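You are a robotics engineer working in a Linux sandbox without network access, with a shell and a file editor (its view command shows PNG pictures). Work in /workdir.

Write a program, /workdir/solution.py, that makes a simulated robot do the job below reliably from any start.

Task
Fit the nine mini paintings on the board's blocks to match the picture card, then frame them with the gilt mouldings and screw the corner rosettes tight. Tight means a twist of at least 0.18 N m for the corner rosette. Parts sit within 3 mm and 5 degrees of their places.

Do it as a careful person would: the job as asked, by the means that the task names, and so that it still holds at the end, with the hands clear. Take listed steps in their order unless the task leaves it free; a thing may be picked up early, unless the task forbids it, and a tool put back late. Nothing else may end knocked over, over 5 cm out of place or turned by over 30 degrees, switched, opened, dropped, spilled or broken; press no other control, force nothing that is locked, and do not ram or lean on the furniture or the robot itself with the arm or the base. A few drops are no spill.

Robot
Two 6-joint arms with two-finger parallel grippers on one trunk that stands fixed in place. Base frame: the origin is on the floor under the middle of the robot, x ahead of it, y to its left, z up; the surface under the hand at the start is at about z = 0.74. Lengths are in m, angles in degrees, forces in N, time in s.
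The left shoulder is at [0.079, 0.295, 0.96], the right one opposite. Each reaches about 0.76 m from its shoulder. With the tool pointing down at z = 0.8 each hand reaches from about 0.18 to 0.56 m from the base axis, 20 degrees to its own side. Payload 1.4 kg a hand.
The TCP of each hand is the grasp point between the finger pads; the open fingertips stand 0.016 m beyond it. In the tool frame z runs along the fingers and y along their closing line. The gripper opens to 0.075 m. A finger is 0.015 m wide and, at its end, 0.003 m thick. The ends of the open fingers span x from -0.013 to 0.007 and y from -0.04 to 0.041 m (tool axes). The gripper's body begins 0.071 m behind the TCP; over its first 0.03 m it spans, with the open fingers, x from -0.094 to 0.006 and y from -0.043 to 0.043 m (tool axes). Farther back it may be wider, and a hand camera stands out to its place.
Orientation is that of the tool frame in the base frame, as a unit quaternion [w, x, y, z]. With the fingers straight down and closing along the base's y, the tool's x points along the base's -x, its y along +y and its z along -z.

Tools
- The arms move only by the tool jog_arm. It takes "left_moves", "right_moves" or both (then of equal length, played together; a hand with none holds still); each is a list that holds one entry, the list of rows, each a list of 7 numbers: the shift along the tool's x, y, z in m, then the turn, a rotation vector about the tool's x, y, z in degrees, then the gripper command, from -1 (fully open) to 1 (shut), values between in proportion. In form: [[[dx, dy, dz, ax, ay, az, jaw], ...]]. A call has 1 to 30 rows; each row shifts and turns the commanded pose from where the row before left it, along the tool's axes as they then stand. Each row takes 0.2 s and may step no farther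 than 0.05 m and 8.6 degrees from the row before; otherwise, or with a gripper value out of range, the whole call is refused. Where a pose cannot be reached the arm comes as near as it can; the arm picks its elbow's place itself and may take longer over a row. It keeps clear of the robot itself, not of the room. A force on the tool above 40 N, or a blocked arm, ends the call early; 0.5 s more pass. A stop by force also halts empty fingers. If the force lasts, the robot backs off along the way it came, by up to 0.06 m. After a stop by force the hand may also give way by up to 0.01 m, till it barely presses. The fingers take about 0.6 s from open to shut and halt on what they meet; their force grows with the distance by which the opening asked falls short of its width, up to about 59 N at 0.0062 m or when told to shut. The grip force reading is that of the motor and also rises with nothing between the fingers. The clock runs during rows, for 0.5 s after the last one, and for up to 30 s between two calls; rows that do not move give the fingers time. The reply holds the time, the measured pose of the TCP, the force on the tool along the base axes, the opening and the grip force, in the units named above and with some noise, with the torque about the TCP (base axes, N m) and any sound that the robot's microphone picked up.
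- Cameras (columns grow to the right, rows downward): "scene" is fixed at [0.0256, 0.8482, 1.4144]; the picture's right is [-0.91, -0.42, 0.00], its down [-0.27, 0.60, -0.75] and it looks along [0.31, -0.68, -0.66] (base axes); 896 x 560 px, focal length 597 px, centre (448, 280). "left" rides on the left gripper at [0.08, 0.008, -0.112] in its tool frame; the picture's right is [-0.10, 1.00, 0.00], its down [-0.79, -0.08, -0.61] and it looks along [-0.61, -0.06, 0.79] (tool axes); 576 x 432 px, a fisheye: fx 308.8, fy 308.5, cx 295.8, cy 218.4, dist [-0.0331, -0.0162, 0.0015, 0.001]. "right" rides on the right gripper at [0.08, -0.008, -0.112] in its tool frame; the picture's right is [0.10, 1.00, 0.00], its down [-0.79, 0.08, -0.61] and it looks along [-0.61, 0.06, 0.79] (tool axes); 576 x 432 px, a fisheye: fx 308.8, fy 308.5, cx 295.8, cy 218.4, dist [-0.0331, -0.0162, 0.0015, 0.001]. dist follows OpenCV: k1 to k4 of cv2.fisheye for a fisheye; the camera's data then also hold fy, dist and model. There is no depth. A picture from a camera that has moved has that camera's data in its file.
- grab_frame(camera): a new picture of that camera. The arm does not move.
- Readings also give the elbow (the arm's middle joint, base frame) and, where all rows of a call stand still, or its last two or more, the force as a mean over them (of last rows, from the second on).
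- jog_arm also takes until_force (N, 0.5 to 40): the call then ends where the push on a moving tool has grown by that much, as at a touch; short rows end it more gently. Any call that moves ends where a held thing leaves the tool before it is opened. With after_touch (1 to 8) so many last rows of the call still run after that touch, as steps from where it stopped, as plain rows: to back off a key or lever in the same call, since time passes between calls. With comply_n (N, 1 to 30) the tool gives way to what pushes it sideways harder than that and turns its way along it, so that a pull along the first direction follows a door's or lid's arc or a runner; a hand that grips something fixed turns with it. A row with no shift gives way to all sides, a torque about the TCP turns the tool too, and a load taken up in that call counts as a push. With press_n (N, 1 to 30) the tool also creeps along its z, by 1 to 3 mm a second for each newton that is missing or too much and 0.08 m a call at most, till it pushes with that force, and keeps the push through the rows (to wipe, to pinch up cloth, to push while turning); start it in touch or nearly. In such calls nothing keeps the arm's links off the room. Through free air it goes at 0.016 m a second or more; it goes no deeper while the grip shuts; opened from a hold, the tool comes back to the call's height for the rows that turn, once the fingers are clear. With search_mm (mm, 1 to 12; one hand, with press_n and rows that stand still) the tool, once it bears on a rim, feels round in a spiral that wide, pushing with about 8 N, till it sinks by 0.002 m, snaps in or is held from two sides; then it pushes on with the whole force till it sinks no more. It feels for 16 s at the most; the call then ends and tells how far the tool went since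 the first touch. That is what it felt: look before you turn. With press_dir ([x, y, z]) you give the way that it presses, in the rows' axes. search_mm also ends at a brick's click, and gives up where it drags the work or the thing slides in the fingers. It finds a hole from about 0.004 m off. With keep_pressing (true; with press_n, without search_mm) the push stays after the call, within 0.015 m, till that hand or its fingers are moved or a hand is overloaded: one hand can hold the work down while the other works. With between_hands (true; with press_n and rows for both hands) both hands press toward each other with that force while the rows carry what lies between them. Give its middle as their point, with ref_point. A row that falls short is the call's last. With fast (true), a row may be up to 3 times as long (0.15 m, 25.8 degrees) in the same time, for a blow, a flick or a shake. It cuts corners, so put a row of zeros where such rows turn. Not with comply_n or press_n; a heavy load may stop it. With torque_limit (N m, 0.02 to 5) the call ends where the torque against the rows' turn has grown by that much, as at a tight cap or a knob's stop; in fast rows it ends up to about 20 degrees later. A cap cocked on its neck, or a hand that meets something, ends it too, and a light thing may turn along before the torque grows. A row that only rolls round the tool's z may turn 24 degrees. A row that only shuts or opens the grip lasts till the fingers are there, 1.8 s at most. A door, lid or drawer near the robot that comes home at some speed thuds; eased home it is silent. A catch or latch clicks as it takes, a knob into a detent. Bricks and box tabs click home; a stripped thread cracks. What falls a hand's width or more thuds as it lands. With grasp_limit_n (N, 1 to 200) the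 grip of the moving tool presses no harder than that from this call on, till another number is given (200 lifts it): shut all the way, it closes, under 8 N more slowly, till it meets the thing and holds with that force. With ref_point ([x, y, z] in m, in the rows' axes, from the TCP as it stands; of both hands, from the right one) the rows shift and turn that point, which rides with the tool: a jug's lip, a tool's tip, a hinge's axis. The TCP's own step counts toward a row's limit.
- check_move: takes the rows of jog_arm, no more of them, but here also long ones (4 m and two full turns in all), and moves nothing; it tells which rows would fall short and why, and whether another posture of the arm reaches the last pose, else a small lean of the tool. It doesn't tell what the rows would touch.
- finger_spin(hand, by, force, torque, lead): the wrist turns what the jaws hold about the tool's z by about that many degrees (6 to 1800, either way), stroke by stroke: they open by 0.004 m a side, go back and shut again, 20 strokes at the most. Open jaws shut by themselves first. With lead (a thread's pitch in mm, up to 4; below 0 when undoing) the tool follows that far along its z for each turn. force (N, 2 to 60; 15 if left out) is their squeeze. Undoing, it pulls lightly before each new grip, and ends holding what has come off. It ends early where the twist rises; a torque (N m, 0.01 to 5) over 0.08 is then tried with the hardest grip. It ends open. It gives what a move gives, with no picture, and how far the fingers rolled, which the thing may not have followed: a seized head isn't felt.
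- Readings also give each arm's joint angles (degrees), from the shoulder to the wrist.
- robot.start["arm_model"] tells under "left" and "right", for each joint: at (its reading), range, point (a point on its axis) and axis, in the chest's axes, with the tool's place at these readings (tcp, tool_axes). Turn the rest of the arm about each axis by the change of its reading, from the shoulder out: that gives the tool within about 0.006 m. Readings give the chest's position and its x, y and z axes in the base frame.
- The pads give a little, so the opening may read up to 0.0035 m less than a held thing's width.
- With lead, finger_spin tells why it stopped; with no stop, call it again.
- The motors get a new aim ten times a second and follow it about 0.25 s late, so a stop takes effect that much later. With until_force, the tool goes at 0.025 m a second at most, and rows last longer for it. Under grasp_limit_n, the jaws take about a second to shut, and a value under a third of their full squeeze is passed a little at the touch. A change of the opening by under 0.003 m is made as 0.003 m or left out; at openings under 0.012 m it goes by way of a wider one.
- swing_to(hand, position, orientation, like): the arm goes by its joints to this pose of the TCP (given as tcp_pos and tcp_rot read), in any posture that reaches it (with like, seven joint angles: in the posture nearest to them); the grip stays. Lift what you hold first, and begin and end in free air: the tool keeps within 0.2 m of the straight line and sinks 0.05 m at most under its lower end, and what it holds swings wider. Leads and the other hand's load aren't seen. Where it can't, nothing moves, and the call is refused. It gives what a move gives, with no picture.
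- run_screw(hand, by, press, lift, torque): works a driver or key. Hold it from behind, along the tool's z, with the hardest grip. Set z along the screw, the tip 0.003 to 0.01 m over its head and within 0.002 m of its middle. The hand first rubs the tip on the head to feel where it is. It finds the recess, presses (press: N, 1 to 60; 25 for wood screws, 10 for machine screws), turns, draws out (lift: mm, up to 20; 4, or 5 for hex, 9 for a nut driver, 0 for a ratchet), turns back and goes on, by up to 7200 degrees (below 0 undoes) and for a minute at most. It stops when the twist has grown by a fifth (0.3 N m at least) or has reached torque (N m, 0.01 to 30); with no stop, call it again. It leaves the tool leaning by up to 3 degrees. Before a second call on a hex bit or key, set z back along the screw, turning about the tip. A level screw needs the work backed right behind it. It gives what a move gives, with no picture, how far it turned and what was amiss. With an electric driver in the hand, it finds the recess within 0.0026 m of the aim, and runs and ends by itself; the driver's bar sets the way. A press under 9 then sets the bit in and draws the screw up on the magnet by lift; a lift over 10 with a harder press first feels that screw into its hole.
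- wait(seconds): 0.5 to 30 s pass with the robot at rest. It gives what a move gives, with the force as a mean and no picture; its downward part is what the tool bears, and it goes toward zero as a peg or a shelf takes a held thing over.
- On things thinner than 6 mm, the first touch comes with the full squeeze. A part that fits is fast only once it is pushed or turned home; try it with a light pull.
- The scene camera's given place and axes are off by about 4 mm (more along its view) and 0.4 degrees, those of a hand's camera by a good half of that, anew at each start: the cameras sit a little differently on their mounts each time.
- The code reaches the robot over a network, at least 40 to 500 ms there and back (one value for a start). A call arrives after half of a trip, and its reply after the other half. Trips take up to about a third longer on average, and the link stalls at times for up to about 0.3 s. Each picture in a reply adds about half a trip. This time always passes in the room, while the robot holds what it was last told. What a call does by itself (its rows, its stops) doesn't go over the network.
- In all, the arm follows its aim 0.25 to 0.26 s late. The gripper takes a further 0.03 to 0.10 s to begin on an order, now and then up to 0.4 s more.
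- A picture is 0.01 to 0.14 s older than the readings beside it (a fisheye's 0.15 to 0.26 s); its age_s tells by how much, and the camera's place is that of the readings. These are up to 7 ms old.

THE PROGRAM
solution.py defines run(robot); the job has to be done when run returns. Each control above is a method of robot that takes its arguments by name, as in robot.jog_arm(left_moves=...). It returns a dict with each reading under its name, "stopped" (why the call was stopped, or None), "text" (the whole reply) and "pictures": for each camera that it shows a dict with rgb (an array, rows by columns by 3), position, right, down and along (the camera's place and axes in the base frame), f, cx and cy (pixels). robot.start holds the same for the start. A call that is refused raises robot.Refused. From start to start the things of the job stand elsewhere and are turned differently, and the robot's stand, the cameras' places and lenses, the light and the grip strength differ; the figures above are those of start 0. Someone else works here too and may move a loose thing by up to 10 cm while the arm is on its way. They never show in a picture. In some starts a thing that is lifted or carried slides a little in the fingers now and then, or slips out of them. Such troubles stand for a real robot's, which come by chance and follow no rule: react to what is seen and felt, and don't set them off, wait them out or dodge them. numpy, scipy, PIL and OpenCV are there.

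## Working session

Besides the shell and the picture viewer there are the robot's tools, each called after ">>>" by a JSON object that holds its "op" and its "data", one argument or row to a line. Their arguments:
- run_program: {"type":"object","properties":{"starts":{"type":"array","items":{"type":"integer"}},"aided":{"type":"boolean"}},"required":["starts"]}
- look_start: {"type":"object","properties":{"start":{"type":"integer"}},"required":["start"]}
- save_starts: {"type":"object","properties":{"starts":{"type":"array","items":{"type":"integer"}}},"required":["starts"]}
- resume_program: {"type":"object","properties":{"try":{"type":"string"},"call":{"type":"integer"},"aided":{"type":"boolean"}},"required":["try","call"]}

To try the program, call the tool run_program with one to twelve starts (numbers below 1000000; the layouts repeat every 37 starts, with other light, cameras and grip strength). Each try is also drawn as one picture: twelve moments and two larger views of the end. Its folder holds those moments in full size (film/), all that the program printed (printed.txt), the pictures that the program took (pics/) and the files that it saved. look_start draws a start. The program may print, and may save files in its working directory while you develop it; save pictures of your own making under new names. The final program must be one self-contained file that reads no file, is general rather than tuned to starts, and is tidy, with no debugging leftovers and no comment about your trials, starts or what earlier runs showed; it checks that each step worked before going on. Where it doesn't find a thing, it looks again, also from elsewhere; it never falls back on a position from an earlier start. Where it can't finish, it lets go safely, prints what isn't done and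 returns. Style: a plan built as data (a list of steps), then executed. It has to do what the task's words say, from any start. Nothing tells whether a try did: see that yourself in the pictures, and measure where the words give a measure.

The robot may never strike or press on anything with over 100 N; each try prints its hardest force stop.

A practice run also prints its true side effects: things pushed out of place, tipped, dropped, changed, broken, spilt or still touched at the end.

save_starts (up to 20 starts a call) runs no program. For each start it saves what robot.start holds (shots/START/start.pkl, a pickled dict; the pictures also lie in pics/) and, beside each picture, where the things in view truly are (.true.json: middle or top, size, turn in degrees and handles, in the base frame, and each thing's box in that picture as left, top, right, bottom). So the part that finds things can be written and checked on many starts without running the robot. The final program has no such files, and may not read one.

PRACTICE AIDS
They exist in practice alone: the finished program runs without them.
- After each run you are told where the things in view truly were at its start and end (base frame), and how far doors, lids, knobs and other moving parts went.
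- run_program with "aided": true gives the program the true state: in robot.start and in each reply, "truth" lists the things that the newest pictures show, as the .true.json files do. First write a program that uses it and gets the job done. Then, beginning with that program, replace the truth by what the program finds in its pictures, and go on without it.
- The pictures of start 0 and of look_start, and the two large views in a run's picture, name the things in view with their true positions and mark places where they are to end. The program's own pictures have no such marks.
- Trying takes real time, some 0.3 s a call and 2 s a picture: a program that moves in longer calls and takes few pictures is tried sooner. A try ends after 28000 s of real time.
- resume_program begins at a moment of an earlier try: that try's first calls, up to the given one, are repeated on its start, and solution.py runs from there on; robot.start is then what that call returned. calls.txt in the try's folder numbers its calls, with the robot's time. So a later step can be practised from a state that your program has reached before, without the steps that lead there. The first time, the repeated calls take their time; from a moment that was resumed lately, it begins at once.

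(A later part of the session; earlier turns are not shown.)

```bash
cd /workdir; cat src/a_geometry.py src/b_arm.py src/c_shapes.py
```

```text
"""Fits nine mini paintings on a board as a picture card shows them, frames them with four
mouldings and screws four rosettes tight.

The hand cameras find all things by their known shapes, and views of the board calibrate the arms.
The job is a list of steps (see make_plan); each step looks again, acts and checks its result.
Lengths are in metres and angles in radians; a pose is a 4 x 4 matrix.
"""
from dataclasses import dataclass, replace
from functools import cached_property, partial
from itertools import groupby, product

import cv2
import numpy as np
from numpy.linalg import inv, norm
from scipy.optimize import least_squares
from scipy.spatial.transform import Rotation

MM = 0.001
DEG = np.pi / 180
QUARTER = np.pi / 2
X, Y, Z = range(3)
TABLE = 0.74


class Setback(Exception):
    """Something did not go as planned; the step may be tried again."""


# ---------------------------------------------------------------------------------------- poses

def shift(x=0.0, y=0.0, z=0.0):
    offset = np.stack(np.broadcast_arrays(x, y, z), -1)
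    pose = np.tile(np.eye(4), offset.shape[:-1] + (1, 1))
    pose[..., :3, 3] = offset
    return pose


def turn(axis, angle):
    pose = np.tile(np.eye(4), np.shape(angle) + (1, 1))
    i, j = (axis + 1) % 3, (axis + 2) % 3
    pose[..., i, i] = pose[..., j, j] = np.cos(angle)
    pose[..., j, i] = np.sin(angle)
    pose[..., i, j] = -np.sin(angle)
    return pose


def upright(x, y, z, yaw):
    return shift(x, y, z) @ turn(Z, yaw)


def stance(x, y, z, heading, tilt):
    """A hand's pose: its heading, and its tilt back toward its camera, in degrees."""
    return upright(x, y, z, np.multiply(heading, DEG)) @ turn(Y, np.multiply(tilt, -DEG))


def motion(step):
    """The pose that a shift and a rotation vector (six numbers) stand for."""
    pose = shift(*step[:3])
    pose[:3, :3] = Rotation.from_rotvec(step[3:]).as_matrix()
    return pose


def step_of(pose):
    """The inverse of motion."""
    return np.concatenate([pose[..., :3, 3], Rotation.from_matrix(pose[..., :3, :3]).as_rotvec()], -1)


def place_of(pose):
    return pose[..., :3, 3]


def yaw_of(pose):
    return np.arctan2(pose[..., 1, 0], pose[..., 0, 0])


def lean_of(pose):
    return np.arccos(np.clip(pose[..., 2, 2], -1, 1))


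def levelled(pose):
    return upright(*place_of(pose), yaw_of(pose))


def apply(pose, points):
    return np.asarray(points) @ np.swapaxes(pose[..., :3, :3], -1, -2) + (
        place_of(pose) if pose.ndim == 2 else place_of(pose)[..., None, :])


def wrap(angle, period=2 * np.pi):
    return (angle + period / 2) % period - period / 2


def unit(vectors):
    return vectors / (norm(vectors, axis=-1, keepdims=True) + 1e-12)


def rigid(axes, place):
    """The pose with the given place whose axes come nearest to the given columns."""
    left, _, right = np.linalg.svd(axes)
    pose = shift(*place)
    pose[:3, :3] = left @ right
    return pose
# ----------------------------------------------------------------------------------------- arms
# A hand's frame lies between the ends of the fingers: z runs up the fingers, y along their
# closing line and x away from the hand's camera.

SHOULDER_OUT, UPPER_ARM, FOREARM_OUT, FOREARM, WRIST = 0.02, 0.264, -0.06, 0.245, 0.074
KINK = np.arctan2(-FOREARM_OUT, FOREARM)
WRIST_TO_TCP = shift(0.044, 0, 0.1664)
TCP_TO_HAND = shift(0.0025, 0, 0.016) @ turn(Y, np.pi)
JOINT_LOW = np.array([-100, -85, 20, -84, -84, -114]) * DEG
JOINT_HIGH = np.array([100, 114, 168, 84, 84, 114]) * DEG
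FRICTION_LAG = np.array([0.13, 0.68, 0.45, 0.25, 0.35, 0.28]) * DEG
FULLY_OPEN = 0.075
# How far off a calibration may be: six joints, the base's place and lean, the camera's mount.
CALIBRATION_SPREAD = np.array([3 * DEG] * 6 + [6 * MM] * 3 + [0.5 * DEG] * 2 + [1.5 * MM] * 3 + [0.3 * DEG] * 3)


def camera_pose(picture):
    return rigid(np.array([picture[axis] for axis in ("right", "down", "along")]).T, picture["position"])


class Arm:
    """One arm: its calibrated kinematics, and moves that make up for the friction of its joints."""

    def __init__(self, robot, name):
        self.robot, self.name = robot, name
        self.side = 1 if name == "left" else -1
        self.base = shift(0.06, 0.3 * self.side, 0.96)
        self.calibration, self.frame = np.zeros(len(CALIBRATION_SPREAD)), np.eye(4)
        self.read(robot.start)
        self.picture = robot.start["pictures"][name]
        self.given_mount = inv(self.tcp_at(self.joints) @ TCP_TO_HAND) @ camera_pose(self.picture)
        self.aim = self.joints.copy()
        self.sag = np.zeros(6)
        self.opening = FULLY_OPEN
        self.fingertips = self.held = self.load = None

    def tcp_at(self, joints):
        """Where the motors put the TCP at these joint angles."""
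        q = np.moveaxis(joints, -1, 0)
        return (self.base @ turn(Z, q[0]) @ shift(SHOULDER_OUT) @ turn(Y, q[1]) @ shift(z=UPPER_ARM)
                @ turn(Y, q[2]) @ shift(FOREARM_OUT, 0, FOREARM) @ turn(Y, q[3]) @ shift(z=WRIST)
                @ turn(X, q[4]) @ turn(Z, q[5]) @ WRIST_TO_TCP)

    def base_error(self):
        return self.frame @ self.base @ motion(np.append(self.calibration[6:11], 0)) @ inv(self.base)

    def hand_at(self, joints):
        """Where the hand truly is at these joint readings."""
        return self.base_error() @ self.tcp_at(joints + self.calibration[:6]) @ TCP_TO_HAND

    def mount(self):
        return shift(*self.calibration[11:14]) @ self.given_mount @ motion(np.r_[0, 0, 0, self.calibration[14:]])

    def solve(self, hand, limit=JOINT_LOW[2] - KINK):
        """Joint readings for hand poses, and how much reach is to spare (below 0: it falls short)."""
        wrist = inv(self.base_error() @ self.base) @ hand @ inv(WRIST_TO_TCP @ TCP_TO_HAND)
        x, y, z = np.moveaxis(place_of(wrist), -1, 0)
        swing = np.arctan2(y, x)
        axes = turn(Z, -swing) @ wrist
        pitch = np.arctan2(axes[..., 0, 2], axes[..., 2, 2]) % (2 * np.pi)
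        sway = -np.arcsin(np.clip(axes[..., 1, 2], -1, 1))
        roll = np.arctan2(axes[..., 1, 0], axes[..., 1, 1])
        out = np.hypot(x, y) - SHOULDER_OUT - WRIST * np.sin(pitch)
        up = z - WRIST * np.cos(pitch)
        lower = np.hypot(FOREARM_OUT, FOREARM)
        longest = UPPER_ARM ** 2 + lower ** 2 + 2 * UPPER_ARM * lower * np.cos(limit)
        spare = np.sqrt(np.maximum(longest - up ** 2, 0)) - out
        out = out + np.minimum(spare, 0)
        bend = np.arccos(np.clip((out ** 2 + up ** 2 - UPPER_ARM ** 2 - lower ** 2) / (2 * UPPER_ARM * lower), -1, 1))
        shoulder = np.arctan2(out, up) - np.arctan2(lower * np.sin(bend), UPPER_ARM + lower * np.cos(bend))
        joints = np.stack([swing, shoulder, bend + KINK, pitch - shoulder - bend - KINK, sway, roll], -1)
        return joints - self.calibration[:6], spare

    def reaches(self, hand, margin=0.0):
        """Whether the hand can take these poses, with some length and angle to spare."""
        joints, spare = self.solve(hand)
        room = np.minimum(joints - JOINT_LOW, JOINT_HIGH - joints)[..., [0, 1, 3, 4, 5]].min(-1)
        return (spare >= margin) & (room >= margin * 5) & (joints[..., 2] <= JOINT_HIGH[2])

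    def meets_body(self, hands, points):
        """Whether these points of the hand come too near the robot's platform or the arm's own column."""
        nominal = self.tcp_at(self.solve(hands)[0]) @ TCP_TO_HAND
        x, y, z = np.moveaxis(np.concatenate([apply(nominal, points), apply(hands, points) + (0.01, 0, 0.01)], -2), -1, 0)
        return ((x < 0.176) & (abs(y) < 0.46) & (z < 0.875) | (np.hypot(x - 0.06, abs(y) - 0.3) < 0.085)).any(-1)

    def read(self, reply):
        """Takes in a reply; the TCP's reading refines the coarser joint readings."""
        angles, sign = np.array(reply[self.name + "_joint angles"]) * DEG, -self.side
        joints = np.array([sign * angles[0], angles[1], angles[3], angles[4],
                           sign * (angles[5] - QUARTER), sign * angles[6]])
        w, *xyz = reply[self.name + "_tcp_rot"]
        tcp = rigid(Rotation.from_quat([*xyz, w]).as_matrix(), reply[self.name + "_tcp_pos"])
        errors = step_of(inv(tcp) @ self.tcp_at(joints + np.vstack([np.zeros(6), np.eye(6) * 1e-5])))
        errors /= [0.1 * MM] * 3 + [0.06 * DEG] * 3
        slopes = np.vstack([(errors[1:] - errors[0]).T / 1e-5, np.eye(6) / (0.04 * DEG)])
        self.joints = joints - np.linalg.lstsq(slopes, np.append(errors[0], np.zeros(6)), rcond=None)[0]
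        self.gap = reply[self.name + "_gripper_width"]
        self.force = np.array(reply[self.name + "_wrist_force"])
        self.torque = np.array(reply[self.name + "_ft_torque"])

    def read_camera(self, picture):
        """Takes in the camera's place that comes with a picture: it is newer than the last reply."""
        self.picture = picture
        hand = self.base_error() @ camera_pose(picture) @ inv(self.given_mount)
        self.joints = self.solve(hand, limit=0)[0] + self.calibration[:6]

    @property
    def hand(self):
        return self.hand_at(self.joints)

    def send(self, aims, **options):
        """Plays joint aims as rows of jog_arm. Returns why it stopped early, or None."""
        jaw = float(np.clip(1 - 2 * self.opening / FULLY_OPEN, -1, 1))
        for first in range(0, len(aims), 30):
            chunk = np.vstack([self.aim, aims[first:first + 30]])
            tcps = self.tcp_at(chunk)
            steps = step_of(inv(tcps[:-1]) @ tcps[1:]) / ([1] * 3 + [DEG] * 3)
            fast = norm(steps[:, :3], axis=1).max() > 0.049 or norm(steps[:, 3:], axis=1).max() > 8.5
            reply = self.robot.jog_arm(**{self.name + "_moves": [[[*row, jaw] for row in steps.tolist()]]},
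                                       **options, **({"fast": True} if fast else {}))
            self.read(reply)
            stopped = reply["stopped"] or next((key for key in reply if "out of reach" in key), None)
            self.aim = self.joints.copy() if stopped else chunk[-1]
            if stopped:
                return stopped
        return None

    def follow(self, path, rest=1, free=True, **options):
        """Follows joint angles; each aim leads its joint by the lag that friction and weight cause."""
        path = np.vstack([self.joints, path])
        way = np.clip((self.aim - self.joints - self.sag) / FRICTION_LAG, -1, 1)
        aims = []
        for before, joints in zip(path, path[1:]):
            way = np.clip(way + (joints - before) / (0.02 * DEG), -1, 1)
            aims.append(joints + self.sag + way * FRICTION_LAG)
        stopped = self.send(np.array(aims + aims[-1:] * rest), **options)
        if stopped:
            raise Setback(stopped)
        if free:
            lag = self.aim - self.joints
            moved = (self.joints - path[0]) * way > 0.05 * DEG
            sag = np.where(moved, 0.4 * self.sag + 0.6 * (lag - way * FRICTION_LAG), self.sag)
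            self.sag = np.clip(np.clip(sag, lag - FRICTION_LAG, lag + FRICTION_LAG), -2.5 * DEG, 2.5 * DEG)

    def route(self, waypoints, stride=0.045, start=None):
        """Joint angles along straight lines through hand poses; the roll keeps within its range."""
        path = [self.joints if start is None else self.solve(start)[0]]
        for goal in waypoints:
            joints = np.array([path[-1], self.solve(goal)[0]])
            ends = self.hand_at(joints)
            angles = Rotation.from_matrix(ends[:, :3, :3]).as_euler("ZYX")
            angles[:, 0] = joints[:, 0] - joints[:, 5] + wrap(angles[:, 0] - joints[:, 0] + joints[:, 5])
            count = 1 + int(max(norm(np.diff(place_of(ends), axis=0)) / stride, norm(np.diff(angles, axis=0)) / (15 * DEG)))
            yaw, pitch, roll = np.linspace(*angles, count + 1)[1:].T
            poses = upright(*np.linspace(*place_of(ends), count + 1)[1:].T, yaw) @ turn(Y, pitch) @ turn(X, roll)
            path.extend(np.clip(self.solve(poses)[0], JOINT_LOW - 2 * DEG, JOINT_HIGH + 2 * DEG))
        return np.array(path[1:])

    def go(self, *waypoints, stride=0.045, **options):
        self.follow(self.route(waypoints, stride), **options)

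    def settle(self, goal, within=0.4 * MM, tries=4):
        """Corrects small errors until the fingertips are at the goal."""
        for _ in range(tries):
            error = step_of(inv(goal) @ self.hand)
            if norm(error[:3]) < within and norm(error[3:]) < within * 20:
                break
            self.go(goal)

    def grip(self, opening, **options):
        self.opening = opening
        self.send(np.array([self.aim] * 2), **options)

    def reset_aim(self):
        """Sets the aim outright, after a tool of the robot has moved it by an unknown amount."""
        self.aim = self.joints + self.sag
        tcp = self.tcp_at(self.aim)
        *xyz, w = Rotation.from_matrix(tcp[:3, :3]).as_quat().tolist()
        self.read(self.robot.swing_to(hand=self.name, position=place_of(tcp).tolist(), orientation=[w, *xyz]))
# --------------------------------------------------------------------------------------- shapes
# Each thing's frame lies under its middle, with z up. A shape is a list of upright prisms.

BLUE, WOOD, DARK, BLOCK = (105, 135, 165), (175, 120, 70), (62, 52, 45), (225, 165, 100)
GOLD, RED, WHITE, GREY = (165, 120, 42), (150, 30, 35), (225, 215, 195), (130, 135, 140)
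BOARD_HALF, BOARD_TOP, MAT_HALF, MAT_TOP = 0.127, 0.012, 0.1025, 0.0159
BLOCK_HALF, BLOCK_TOP, BLOCK_PITCH = 0.0144, 0.0228, 0.066
STUD_OUT, STUD_TOP = 0.1147, 0.0335
TILE_HALF, TILE_PITCH = 0.027, 0.071
CELLS = list(product((1, 0, -1), repeat=2))


@dataclass
class Prism:
    """An outline (counter-clockwise) between two heights, in a colour on a ground.
    Without a ground the colour is a picture, and the edges may show as any step of colour."""
    outline: np.ndarray
    bottom: float
    top: object
    colour: object
    ground: object
    spacing: float = 4 * MM

    @cached_property
    def rim(self):
        """Points along the outline, the outward direction at each, and the height of the top there."""
        points, outward, tops = [], [], []
        ends = np.roll(self.outline, -1, 0)
        for start, end, top in zip(self.outline, ends, np.broadcast_to(self.top, len(ends))):
            count = max(1, round(norm(end - start) / self.spacing))
            inset = (count > 4) * np.linspace(0.3, -0.3, count)
            points.extend(start + (end - start) * ((np.arange(count) + 0.5 + inset) / count)[:, None])
            outward.extend([unit(end - start) @ [[0, -1, 0], [1, 0, 0]]] * count)
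            tops.extend([top] * count)
        return np.array(points), np.array(outward), np.array(tops)

    @cached_property
    def hull(self):
        points = np.vstack([self.outline, self.rim[0][::3]])
        return np.vstack([np.c_[points, np.full(len(points), z)] for z in (self.bottom, np.max(self.top))])

    def covers(self, points, margin=0.0):
        """Whether these points (x, y) lie within the outline, widened by a margin."""
        outward = unit(np.roll(self.outline, -1, 0) - self.outline) @ [[0, -1], [1, 0]]
        return (points @ outward.T < (self.outline * outward).sum(1) + margin).all(-1)

    def moved(self, pose):
        return replace(self, outline=self.outline @ pose[:2, :2].T + pose[:2, 3],
                       bottom=self.bottom + pose[2, 3], top=np.add(self.top, pose[2, 3]))


def box(half_x, half_y=None, x=0.0, y=0.0):
    return np.array([(1, 1), (-1, 1), (-1, -1), (1, -1)]) * (half_x, half_y or half_x) + (x, y)


def disc(radius, sides):
    angles = np.arange(sides) * 2 * np.pi / sides
    return np.c_[np.cos(angles), np.sin(angles)] * radius


def painting_shape(art):
    return [Prism(box(0.0251), 0, 0.012, art, None, 2 * MM)]


BOARD = [Prism(box(BOARD_HALF), 0.003, BOARD_TOP, WOOD, BLUE, 7 * MM),
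         Prism(box(MAT_HALF), 0.0128, MAT_TOP, DARK, WOOD, 6 * MM),
         *(Prism(box(BLOCK_HALF, None, i * BLOCK_PITCH, j * BLOCK_PITCH), BLOCK_TOP, BLOCK_TOP, BLOCK, DARK)
           for i, j in CELLS)]
STUDS = [Prism(box(0.007, None, x, y), BOARD_TOP, STUD_TOP, GREY, WOOD) for x, y in box(STUD_OUT)]
MOULDING_SHAPE = [Prism(np.array([(126.5, 11.9), (-126.5, 11.9), (-102.7, -11.9), (102.7, -11.9)]) * MM,
                        0, (0.013, 0.0125, 0.012, 0.0125), GOLD, BLUE, 3 * MM)]
ROSETTE_SHAPE = [Prism(disc(0.016, 48), 0, 0.0093, GOLD, BLUE), Prism(disc(0.0049, 16), 0.0116, 0.012, RED, GOLD)]
CARD = [Prism(box(0.1365), 0, 0, GOLD, WHITE, 10 * MM), Prism(box(0.1106), 0, 0, DARK, GOLD, 8 * MM),
        *(Prism(box(TILE_HALF, None, i * TILE_PITCH, j * TILE_PITCH), 0, 0, GREY, DARK, 8 * MM) for i, j in CELLS)]
CARD_SHEET = np.c_[box(0.215, 0.154, 0.06), np.zeros(4)]
CARD_STAND = turn(X, 60 * DEG) @ shift(0, 0.153)
FINGERTIP = np.array([(0, 38.0), (7, 35.7), (12, 42.7), (0, 40.5)]) * MM
FINGERTIPS = [Prism(outline, 0, 0, (45, 42, 40), GREY, 0.7 * MM) for outline in (FINGERTIP, FINGERTIP[::-1] * (1, -1))]
FINGERTIP_PLANE = shift(-0.0035) @ turn(Y, -QUARTER)


@dataclass(eq=False)
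class Kind:
    """A kind of part: its width between the fingers, how far above its foot the fingertips hold it,
    how the hand may stand to it (degrees) and where along it, and its turns that look different."""
    name: str
    width: float
    depth: float
    headings: tuple
    offsets: tuple = (0,)
    yaws: tuple = (0,)

    @cached_property
    def grips(self):
        """The heading, offset and tilt of each grasp."""
        return np.array(list(product(self.headings, self.offsets, TILTS))).T

    @cached_property
    def grasps(self):
        """The hand's pose on the part in each grasp."""
        heading, offset, tilt = self.grips
        return turn(Z, heading * DEG) @ stance(offset, 0, self.depth + PINCH, 0, tilt) @ shift(z=-PINCH)


TILTS = (-15, 0, 10, 20, 30, 40, 47)
PINCH = 3 * MM
PAINTING = Kind("painting", 0.05, 3 * MM, (0, 90, 180, 270), yaws=tuple(range(0, 360, 15)))
MOULDING = Kind("moulding", 0.024, 6 * MM, (0, 180), (-0.055, 0, 0.055), tuple(range(0, 180, 4)))
ROSETTE = Kind("rosette", 0.032, 2.5 * MM, (0,))
MIDDLE_BLOCK = Kind("board", 2 * BLOCK_HALF, MAT_TOP + 2 * MM, PAINTING.headings)
MIDDLE_PAINTING = Kind("board", PAINTING.width, MAT_TOP + 4 * MM, PAINTING.headings)

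# Where the parts belong, in the board's frame; the top of the card's picture points away from the robot.
PAINTING_PLACES = [upright(row * BLOCK_PITCH, column * BLOCK_PITCH, MAT_TOP, -QUARTER) for row, column in CELLS]
MOULDING_PLACES = [turn(Z, quarters * QUARTER) @ shift(0, STUD_OUT, BOARD_TOP) for quarters in (3, 0, 2, 1)]
ROSETTE_PLACES = [shift(x, y, STUD_TOP) for x, y in box(STUD_OUT)]


def finger_points(gap, side):
    """Points whose hull hides as much of a hand camera's picture as one finger does."""
    return np.array([(-0.0035, 0, 0), (0.0035, 0, 0), (-0.0035, 0.003, 0), (0.0035, 0.003, 0), (-0.003, 0.02, 0.055),
                     (0.004, 0, 0.072), (0.004, 0.033, 0.071), (0.06, 0, 0.072), (0.06, 0.025, 0.072)]
                    ) * (1, side, 1) + (0, side * gap / 2, 0)


def palm_points(gap):
    half = max(0.045, gap / 2 + 0.022)
    return np.array(list(product((0.004, 0.096), (-half, half), (0.072, 0.125))))


def hand_cloud(gap):
    """Points all over the fingers, the gripper's body and the camera, in the hand's frame."""
    tip = np.array([(-3.5, 0, 0), (3.5, 0, 0), (-3.5, 3, 0), (3.5, 3, 0)]) * MM
    root = np.array([(4, 0, 72), (60, 0, 72), (-3, 28, 72), (75, 25, 72)]) * MM
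    finger = np.vstack([tip + (root - tip) * share for share in (0, 0.07, 0.15, 0.25, 0.4, 0.6, 0.8, 1)]) + (0, gap / 2, 0)
    body = list(product((0.004, 0.05, 0.096), (-0.06, 0, 0.06), (0.072, 0.1, 0.125)))
    camera = np.vstack([np.eye(3), -np.eye(3)]) * 0.016 + (-0.0775, 0, 0.128)
    return np.vstack([finger, finger * (1, -1, 1), body, camera, [(-0.03, 0, 0.125), (0.13, 0, 0.2)]])
```

```bash
cd /workdir; cat src/d_vision.py src/e_calibration.py
```

```text
# --------------------------------------------------------------------------------------- vision

OPPONENT = np.array([(0.2, 0.2, 0.2), (0.7, 0, -0.7), (-0.6, 1.2, -0.6)], np.float32).T


@dataclass
class Fit:
    """A pose found in a picture, its covariance, and the number and share of edges that bear it out."""
    pose: np.ndarray
    covariance: np.ndarray
    count: int
    support: float


class View:
    """One picture of a hand camera, with the arm's state at that moment."""

    def __init__(self, arm, picture):
        self.arm, self.joints, self.lens = arm, arm.joints.copy(), picture
        self.rgb = cv2.GaussianBlur(picture["rgb"].astype(np.float32), (0, 0), 0.6)
        rows, columns = np.indices(self.rgb.shape[:2])
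        self.clear = (np.hypot((columns - picture["cx"]) / picture["f"], (rows - picture["cy"]) / picture["fy"]) < 0.93
                      ).astype(np.uint8)
        for points in (finger_points(arm.gap, 1), finger_points(arm.gap, -1), palm_points(arm.gap)):
            self.clear = self.without([apply(self.hand, points)])

    @property
    def hand(self):
        return self.arm.hand_at(self.joints)

    @property
    def camera(self):
        return self.hand @ self.arm.mount()

    def pixels(self, points):
        x, y, z = np.moveaxis(apply(inv(self.camera), points), -1, 0)
        off_axis = np.hypot(x, y) + 1e-12
        angle = np.minimum(np.arctan2(off_axis, z), 1.4)
        scale = angle * np.polyval([*self.lens["dist"][::-1], 1], angle ** 2) / off_axis
        return np.stack([self.lens["f"] * x * scale + self.lens["cx"], self.lens["fy"] * y * scale + self.lens["cy"]], -1)

    def without(self, bodies):
        """The mask of usable pixels, less those that the hulls of these sets of points cover."""
        clear = self.clear.copy()
        for points in bodies:
            corners = points[cv2.convexHull(self.pixels(points).astype(np.float32), returnPoints=False)[:, 0]]
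            border = np.linspace(corners, np.roll(corners, -1, 0), 8, axis=1).reshape(-1, 3)
            border = np.round(self.pixels(border)).astype(np.int32)
            cv2.polylines(cv2.fillPoly(clear, [border], 0), [border], True, 0, 5)
        return clear

    def shows(self, points, hands=None):
        """Whether these points are in plain sight, or would be with the hand in other poses."""
        pixels = self.pixels(points if hands is None else apply(self.hand @ inv(hands), points))
        return sample(self.clear, pixels.reshape(-1, len(points), 2)).reshape(pixels.shape[:-1]) > 0

    def steepness(self, pose):
        """The sine of the angle at which the camera looks down on a place."""
        return unit(place_of(self.camera) - place_of(pose))[2]

    def flatten(self, plane, half, grain, clear=None):
        """The picture as it falls on a plane (columns along its x, rows along its y), and where it is usable."""
        steps = [np.arange(-round(h / grain), round(h / grain) + 1) * grain for h in np.broadcast_to(half, 2)]
        x, y = np.meshgrid(*steps)
        pixels = self.pixels(apply(plane, np.stack([x, y, 0 * x], -1)))
        return sample(self.rgb, pixels), sample(self.clear if clear is None else clear, pixels).astype(np.float32)


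def sample(image, pixels):
    return cv2.remap(image, pixels.astype(np.float32), None, cv2.INTER_LINEAR)


def contrasts(rgb, usable, width):
    """Local colour contrast: it hardly depends on exposure, colour cast or shade."""
    def mean(sigma):
        return cv2.GaussianBlur(logs, (0, 0), sigma) / (cv2.GaussianBlur(usable, (0, 0), sigma)[..., None] + 1e-4)
    logs = np.log(rgb + 8) @ OPPONENT * usable[..., None]
    contrast = 5 * (mean(0.6) - mean(width))
    return contrast / np.sqrt(1 + (contrast ** 2).sum(-1, keepdims=True)) * usable[..., None]


class Pattern:
    """What a thing looks like from above, for finding it roughly anywhere on a plane."""

    def __init__(self, shape, grain, width):
        self.outline, self.grain, self.width = shape[0].outline, grain, width
        self.reach = int(norm(shape[0].outline, axis=1).max() / grain + 2 * width)
        size = 8 * self.reach + 1
        rgb, self.footprint = np.full((size, size, 3), shape[0].ground or BLUE, np.float32), np.zeros((size, size), np.float32)
        for prism in shape:
            corners = np.round(prism.outline / grain * 4).astype(np.int32) + 4 * self.reach
            cv2.fillPoly(self.footprint, [corners], 1)
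            if prism.ground:
                cv2.fillPoly(rgb, [corners], prism.colour)
            else:
                warp = cv2.getAffineTransform(np.float32(box(0.5, None, 0.5, 0.5)[:3] * (len(prism.colour) - 1)), np.float32(corners[:3]))
                cv2.warpAffine(prism.colour, warp, (size, size), rgb, borderMode=cv2.BORDER_TRANSPARENT)
        rgb = cv2.GaussianBlur(rgb, (0, 0), 1.5)[::4, ::4]
        self.footprint = cv2.dilate(self.footprint[::4, ::4], np.ones((2 * int(width) + 1,) * 2))
        self.contrasts = contrasts(rgb, np.ones_like(self.footprint), width) * self.footprint[..., None]

    def turned(self, yaw):
        warp = cv2.getRotationMatrix2D((self.reach, self.reach), -yaw / DEG, 1)
        return [cv2.warpAffine(layer, warp, self.footprint.shape) for layer in (self.contrasts, self.footprint)]


def search(view, patterns, plane, half, yaws, most=1, clear=None):
    """The best matches of each pattern on a plane: (score up to 1, pattern's index, pose on the plane)."""
    grain, reach = patterns[0].grain, patterns[0].reach
    seen = contrasts(*view.flatten(plane, np.add(half, reach * grain), grain, clear), patterns[0].width)
    scores = np.zeros((len(patterns), len(yaws), seen.shape[0] - 2 * reach, seen.shape[1] - 2 * reach), np.float32)
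    for k, yaw in enumerate(yaws):
        turned = [pattern.turned(yaw) for pattern in patterns]
        energy = cv2.matchTemplate((seen ** 2).sum(-1), turned[0][1], cv2.TM_CCORR)
        for index, (wanted, _) in enumerate(turned):
            scores[index, k] = 2 * cv2.matchTemplate(seen, wanted, cv2.TM_CCORR) / (energy + (wanted ** 2).sum())
    matches = []
    for index, score in enumerate(scores):
        best = score.max(0)
        for _ in range(most):
            row, column = np.unravel_index(best.argmax(), best.shape)
            x, y = (np.array([column, row]) - np.array(best.shape[::-1]) // 2) * grain
            pose = upright(x, y, 0, yaws[score[:, row, column].argmax()])
            matches.append((float(best[row, column]), index, plane @ pose))
            taken = 1.8 * patterns[index].outline @ pose[:2, :2].T / grain + (column, row)
            cv2.fillPoly(best, [np.round(taken).astype(np.int32)], -1)
    return sorted(matches, key=lambda match: -match[0])


def visible_edges(shape, eye):
    """Edge points that an eye sees, their outward directions and the colour steps across them (0: any)."""
    edges = []
    for index, prism in enumerate(shape):
        points, outward, tops = prism.rim
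        facing = ((eye[:2] - points) * outward[:, :2]).sum(1) > 0
        step = np.zeros(3)
        if prism.ground:
            change = np.log(np.add(prism.ground, 8) / np.add(prism.colour, 8))
            step = (change - 0.7 * change.mean()) / ((change - 0.7 * change.mean()) @ change)
        marks = np.tile([*step, index], (len(points), 1))
        edges.append(np.c_[points, np.where(facing, prism.bottom, tops), outward, marks])
        if not prism.ground:
            edges.append(np.c_[points, tops, outward, marks][facing])
    edges = np.vstack(edges)
    for index, prism in enumerate(shape):
        below = np.flatnonzero((edges[:, 2] < np.min(prism.top) - 0.5 * MM) & (edges[:, 9] != index) & np.less(prism.bottom, prism.top).all())
        points = edges[below, :3]
        through = points + (eye - points) * ((np.min(prism.top) - points[:, 2:]) / (eye[2] - points[:, 2:]))
        edges = np.delete(edges, below[prism.covers(np.linspace(points, through, 3)[..., :2], 1.5 * MM).any(0)], 0)
    return np.split(edges[:, :9], 3, axis=1)


class Probes:
    """The picture along short lines across the edges of a shape at a supposed pose."""

    def __init__(self, view, shape, pose, clear, length):
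        points, outward, steps = visible_edges(shape, apply(inv(pose), place_of(view.camera)))
        pixels = view.pixels(apply(pose, points))
        along, out = (view.pixels(apply(pose, points + 1e-4 * way)) - pixels for way in (np.cross((0, 0, 1), outward), outward))
        across = unit(along[:, ::-1] * (1, -1))
        across *= np.sign((across * out).sum(1))[:, None]
        self.offsets = np.arange(-length, length + 0.25, 0.5)
        lines = pixels[:, None] + across[:, None] * np.arange(-length - 2, length + 2.25, 0.5)[:, None]
        colours, usable = sample(view.rgb, lines) + 8, sample(clear, lines)
        usable = usable[:, 2:-6] * usable[:, 6:-2]
        self.slopes = np.stack([((view.pixels(apply(pose @ motion(1e-6 * way), points)) - pixels) * across).sum(1) / 1e-6
                                for way in np.eye(6)], 1)
        change = np.log(colours[:, 8:] / colours[:, :-8])
        signed = steps.any(1)[:, None]
        strength = np.where(signed, 2 * (change * steps[:, None]).sum(-1), 5 * norm(change @ OPPONENT, axis=-1) - 0.2)
        self.strength = np.tanh(np.maximum(strength, 0)) * usable
        self.rise = colours[:, 6:-2] - colours[:, 2:-6]
        self.weights = np.where(signed[..., None], steps[:, None], change @ OPPONENT @ OPPONENT.T) / (colours[:, 8:] + colours[:, :-8])
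        self.usable = usable[:, len(self.offsets) // 2] > 0

    def score(self, steps):
        """How well the edges would agree with the picture after each of these small motions."""
        index = np.clip(np.round(2 * (steps @ self.slopes.T - self.offsets[0])), 0, len(self.offsets) - 1).astype(int)
        return self.strength[np.arange(len(self.slopes)), index].sum(1)

    def nearest(self, window):
        """The offset of the edge nearest to each line's middle, in pixels, and its strength."""
        lines = np.arange(len(self.slopes))
        peak = (self.strength * np.exp(-(self.offsets / window) ** 2 / 2)).argmax(1)
        rise = np.maximum((self.rise * self.weights[lines, peak][:, None]).sum(-1), 0) ** 2
        offset = self.offsets[peak]
        for _ in range(4):
            near = rise * np.exp(-((self.offsets - offset[:, None]) / 1.5) ** 2 / 2) + 1e-12
            offset = near @ self.offsets / near.sum(1)
        return offset, self.strength[lines, peak] * self.usable


def fit(view, shape, guess, spread, clear=None):
    """Fits a shape's edges to a picture. Spread says how far off the guess may be: sideways,
    in height (which moves a thing along the line of sight), in lean and in yaw."""
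    clear = view.clear if clear is None else clear
    basis = np.diag(np.array(spread)[[0, 0, 1, 2, 2, 3]])
    sight = unit(apply(inv(guess), place_of(view.camera)))
    basis[:3, 2] = sight / max(sight[2], 0.5) * spread[1]
    prior = inv(basis @ basis.T)
    probes, step = Probes(view, shape, guess, clear, 20), np.zeros(6)
    if probes.usable.sum() < 8:
        return Fit(guess, inv(prior), 0, 0.0)
    draws = np.random.default_rng(0).normal(size=(400, 6))
    for scale in (1, 1, 0.6, 0.4, 0.25, 0.15):
        steps = np.vstack([step, step + scale * draws @ basis.T])
        step = steps[(probes.score(steps) - 0.01 * probes.usable.sum() * ((steps @ prior) * steps).sum(1)).argmax()]
        draws = np.roll(draws, 1, axis=1)
    pose = guess @ motion(step)
    for window in (4, 3, 2, 1.5, 1.5, 1.5):
        probes = Probes(view, shape, pose, clear, 8)
        offset, strength = probes.nearest(window)
        drift, step = step_of(inv(guess) @ pose), np.zeros(6)
        for _ in range(3):
            weights = strength ** 2 / (1 + ((offset - probes.slopes @ step) / (0.4 * window)) ** 2) ** 2
            covariance = inv(probes.slopes.T * weights @ probes.slopes + prior)
            step = covariance @ (probes.slopes.T * weights @ offset - prior @ drift)
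        pose = pose @ motion(step)
    count = int(((abs(offset - probes.slopes @ step) < 1) & (strength > 0.4)).sum())
    return Fit(pose, covariance, count, count / max(probes.usable.sum(), 1))


def likeness(view, pose, arts):
    """How like each artwork (rows) a painting's face is, turned by each number of quarters (columns)."""
    def features(rgb):
        logs = cv2.GaussianBlur(np.log(rgb[3:-3, 3:-3] + 8) @ OPPONENT, (0, 0), 1.2)[seen]
        return unit((logs - logs.mean(0)).ravel())
    face, usable = view.flatten(pose @ shift(z=0.012), 0.025, 0.05 / (len(arts[0]) - 1))
    seen = usable[3:-3, 3:-3] > 0
    if seen.mean() < 0.6:
        return np.zeros((len(arts), 4))
    return np.array([[features(np.rot90(art, -quarters)) for quarters in range(4)] for art in arts]) @ features(face)
# ---------------------------------------------------------------------------------- calibration

def find_fingertips(views):
    """Where the open hand lies in its camera's frame, from the brightest pixels of several pictures."""
    view = View(views[0].arm, dict(views[0].lens, rgb=np.max([view.lens["rgb"] for view in views], 0)))
    found = fit(view, FINGERTIPS, view.hand @ FINGERTIP_PLANE, (2.5 * MM, 1.2 * MM, 0.1 * DEG, 0.1 * DEG), 1 + 0 * view.clear)
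    return place_of(inv(view.camera) @ found.pose @ inv(FINGERTIP_PLANE)) if found.support > 0.55 else None


def sight_bare_board(view, guess):
    """The fit of the empty board near a guess, or None."""
    found = fit(view, BOARD, guess, (5 * MM, 12 * MM, 3 * DEG, 3 * DEG))
    found = fit(view, BOARD, found.pose, (2 * MM, 8 * MM, 3 * DEG, 2 * DEG))
    return found if found.count > 150 and found.support > 0.7 else None


def search_bare_board(views):
    """The board's rough place on which most views agree, and those views with their fits."""
    pattern, sightings = Pattern(BOARD, 3 * MM, 4), []
    for view in views:
        match = search(view, [pattern], shift(0.45, 0, TABLE + MAT_TOP), (0.27, 0.3), np.arange(-45, 45, 5) * DEG)[0]
        found = sight_bare_board(view, match[2] @ shift(z=-MAT_TOP))
        if found:
            sightings.append((view, found))
    if not sightings:
        raise Setback("the board is not in sight")
    places = np.array([place_of(found.pose) for _, found in sightings])
    agree = norm(places[:, None] - places, axis=2) < 0.05
    best = (agree @ [found.count for _, found in sightings] + 1e-3 * np.array([found.count for _, found in sightings])).argmax()
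    board = upright(*places[best, :2], TABLE, wrap(yaw_of(sightings[best][1].pose), QUARTER))
    for _, found in sightings:
        found.pose = found.pose @ turn(Z, QUARTER * np.round((yaw_of(board) - yaw_of(found.pose)) / QUARTER))
    return board, [sighting for sighting, agrees in zip(sightings, agree[best]) if agrees]


def calibrate(arm, sightings, board, leeway=0.1):
    """Fits an arm's calibration to sightings of the board, which may lie elsewhere by some leeway.
    Returns the board's pose and how many of the sightings it bears out."""
    joints = np.array([view.joints for view, _ in sightings])
    seen = np.array([inv(view.camera) @ found.pose for view, found in sightings])
    scatter = np.diag([0.7 * MM] * 3 + [0.15 * DEG] * 3) ** 2
    weights = inv(np.linalg.cholesky([found.covariance + scatter for _, found in sightings]))

    def pose_of(values):
        return board @ upright(values[0], values[1], 0, values[2])

    def misses(values):
        arm.calibration = values[3:] * CALIBRATION_SPREAD
        return step_of(inv(arm.hand_at(joints) @ arm.mount() @ seen) @ pose_of(values))

    def errors(values):
        return np.concatenate([(weights @ misses(values)[..., None]).ravel(), values[:3] / leeway, values[3:],
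                               [] if arm.fingertips is None else apply(arm.mount(), arm.fingertips) / (0.1 * MM)])

    start = np.r_[0, 0, 0, arm.calibration / CALIBRATION_SPREAD]
    values = least_squares(errors, start, loss="soft_l1", f_scale=2, x_scale="jac", ftol=1e-4, max_nfev=40).x
    return pose_of(values), int((norm(misses(values)[:, :3], axis=1) < 5 * MM).sum())


def recalibrate(arm, views, board, leeway=0.1):
    """Sights the board in all views where the present calibration expects it, and calibrates anew."""
    sightings = [(view, sight_bare_board(view, board)) for view in views]
    sightings = [(view, found) for view, found in sightings if found]
    return calibrate(arm, sightings, board, leeway) if sightings else (board, 0)
```

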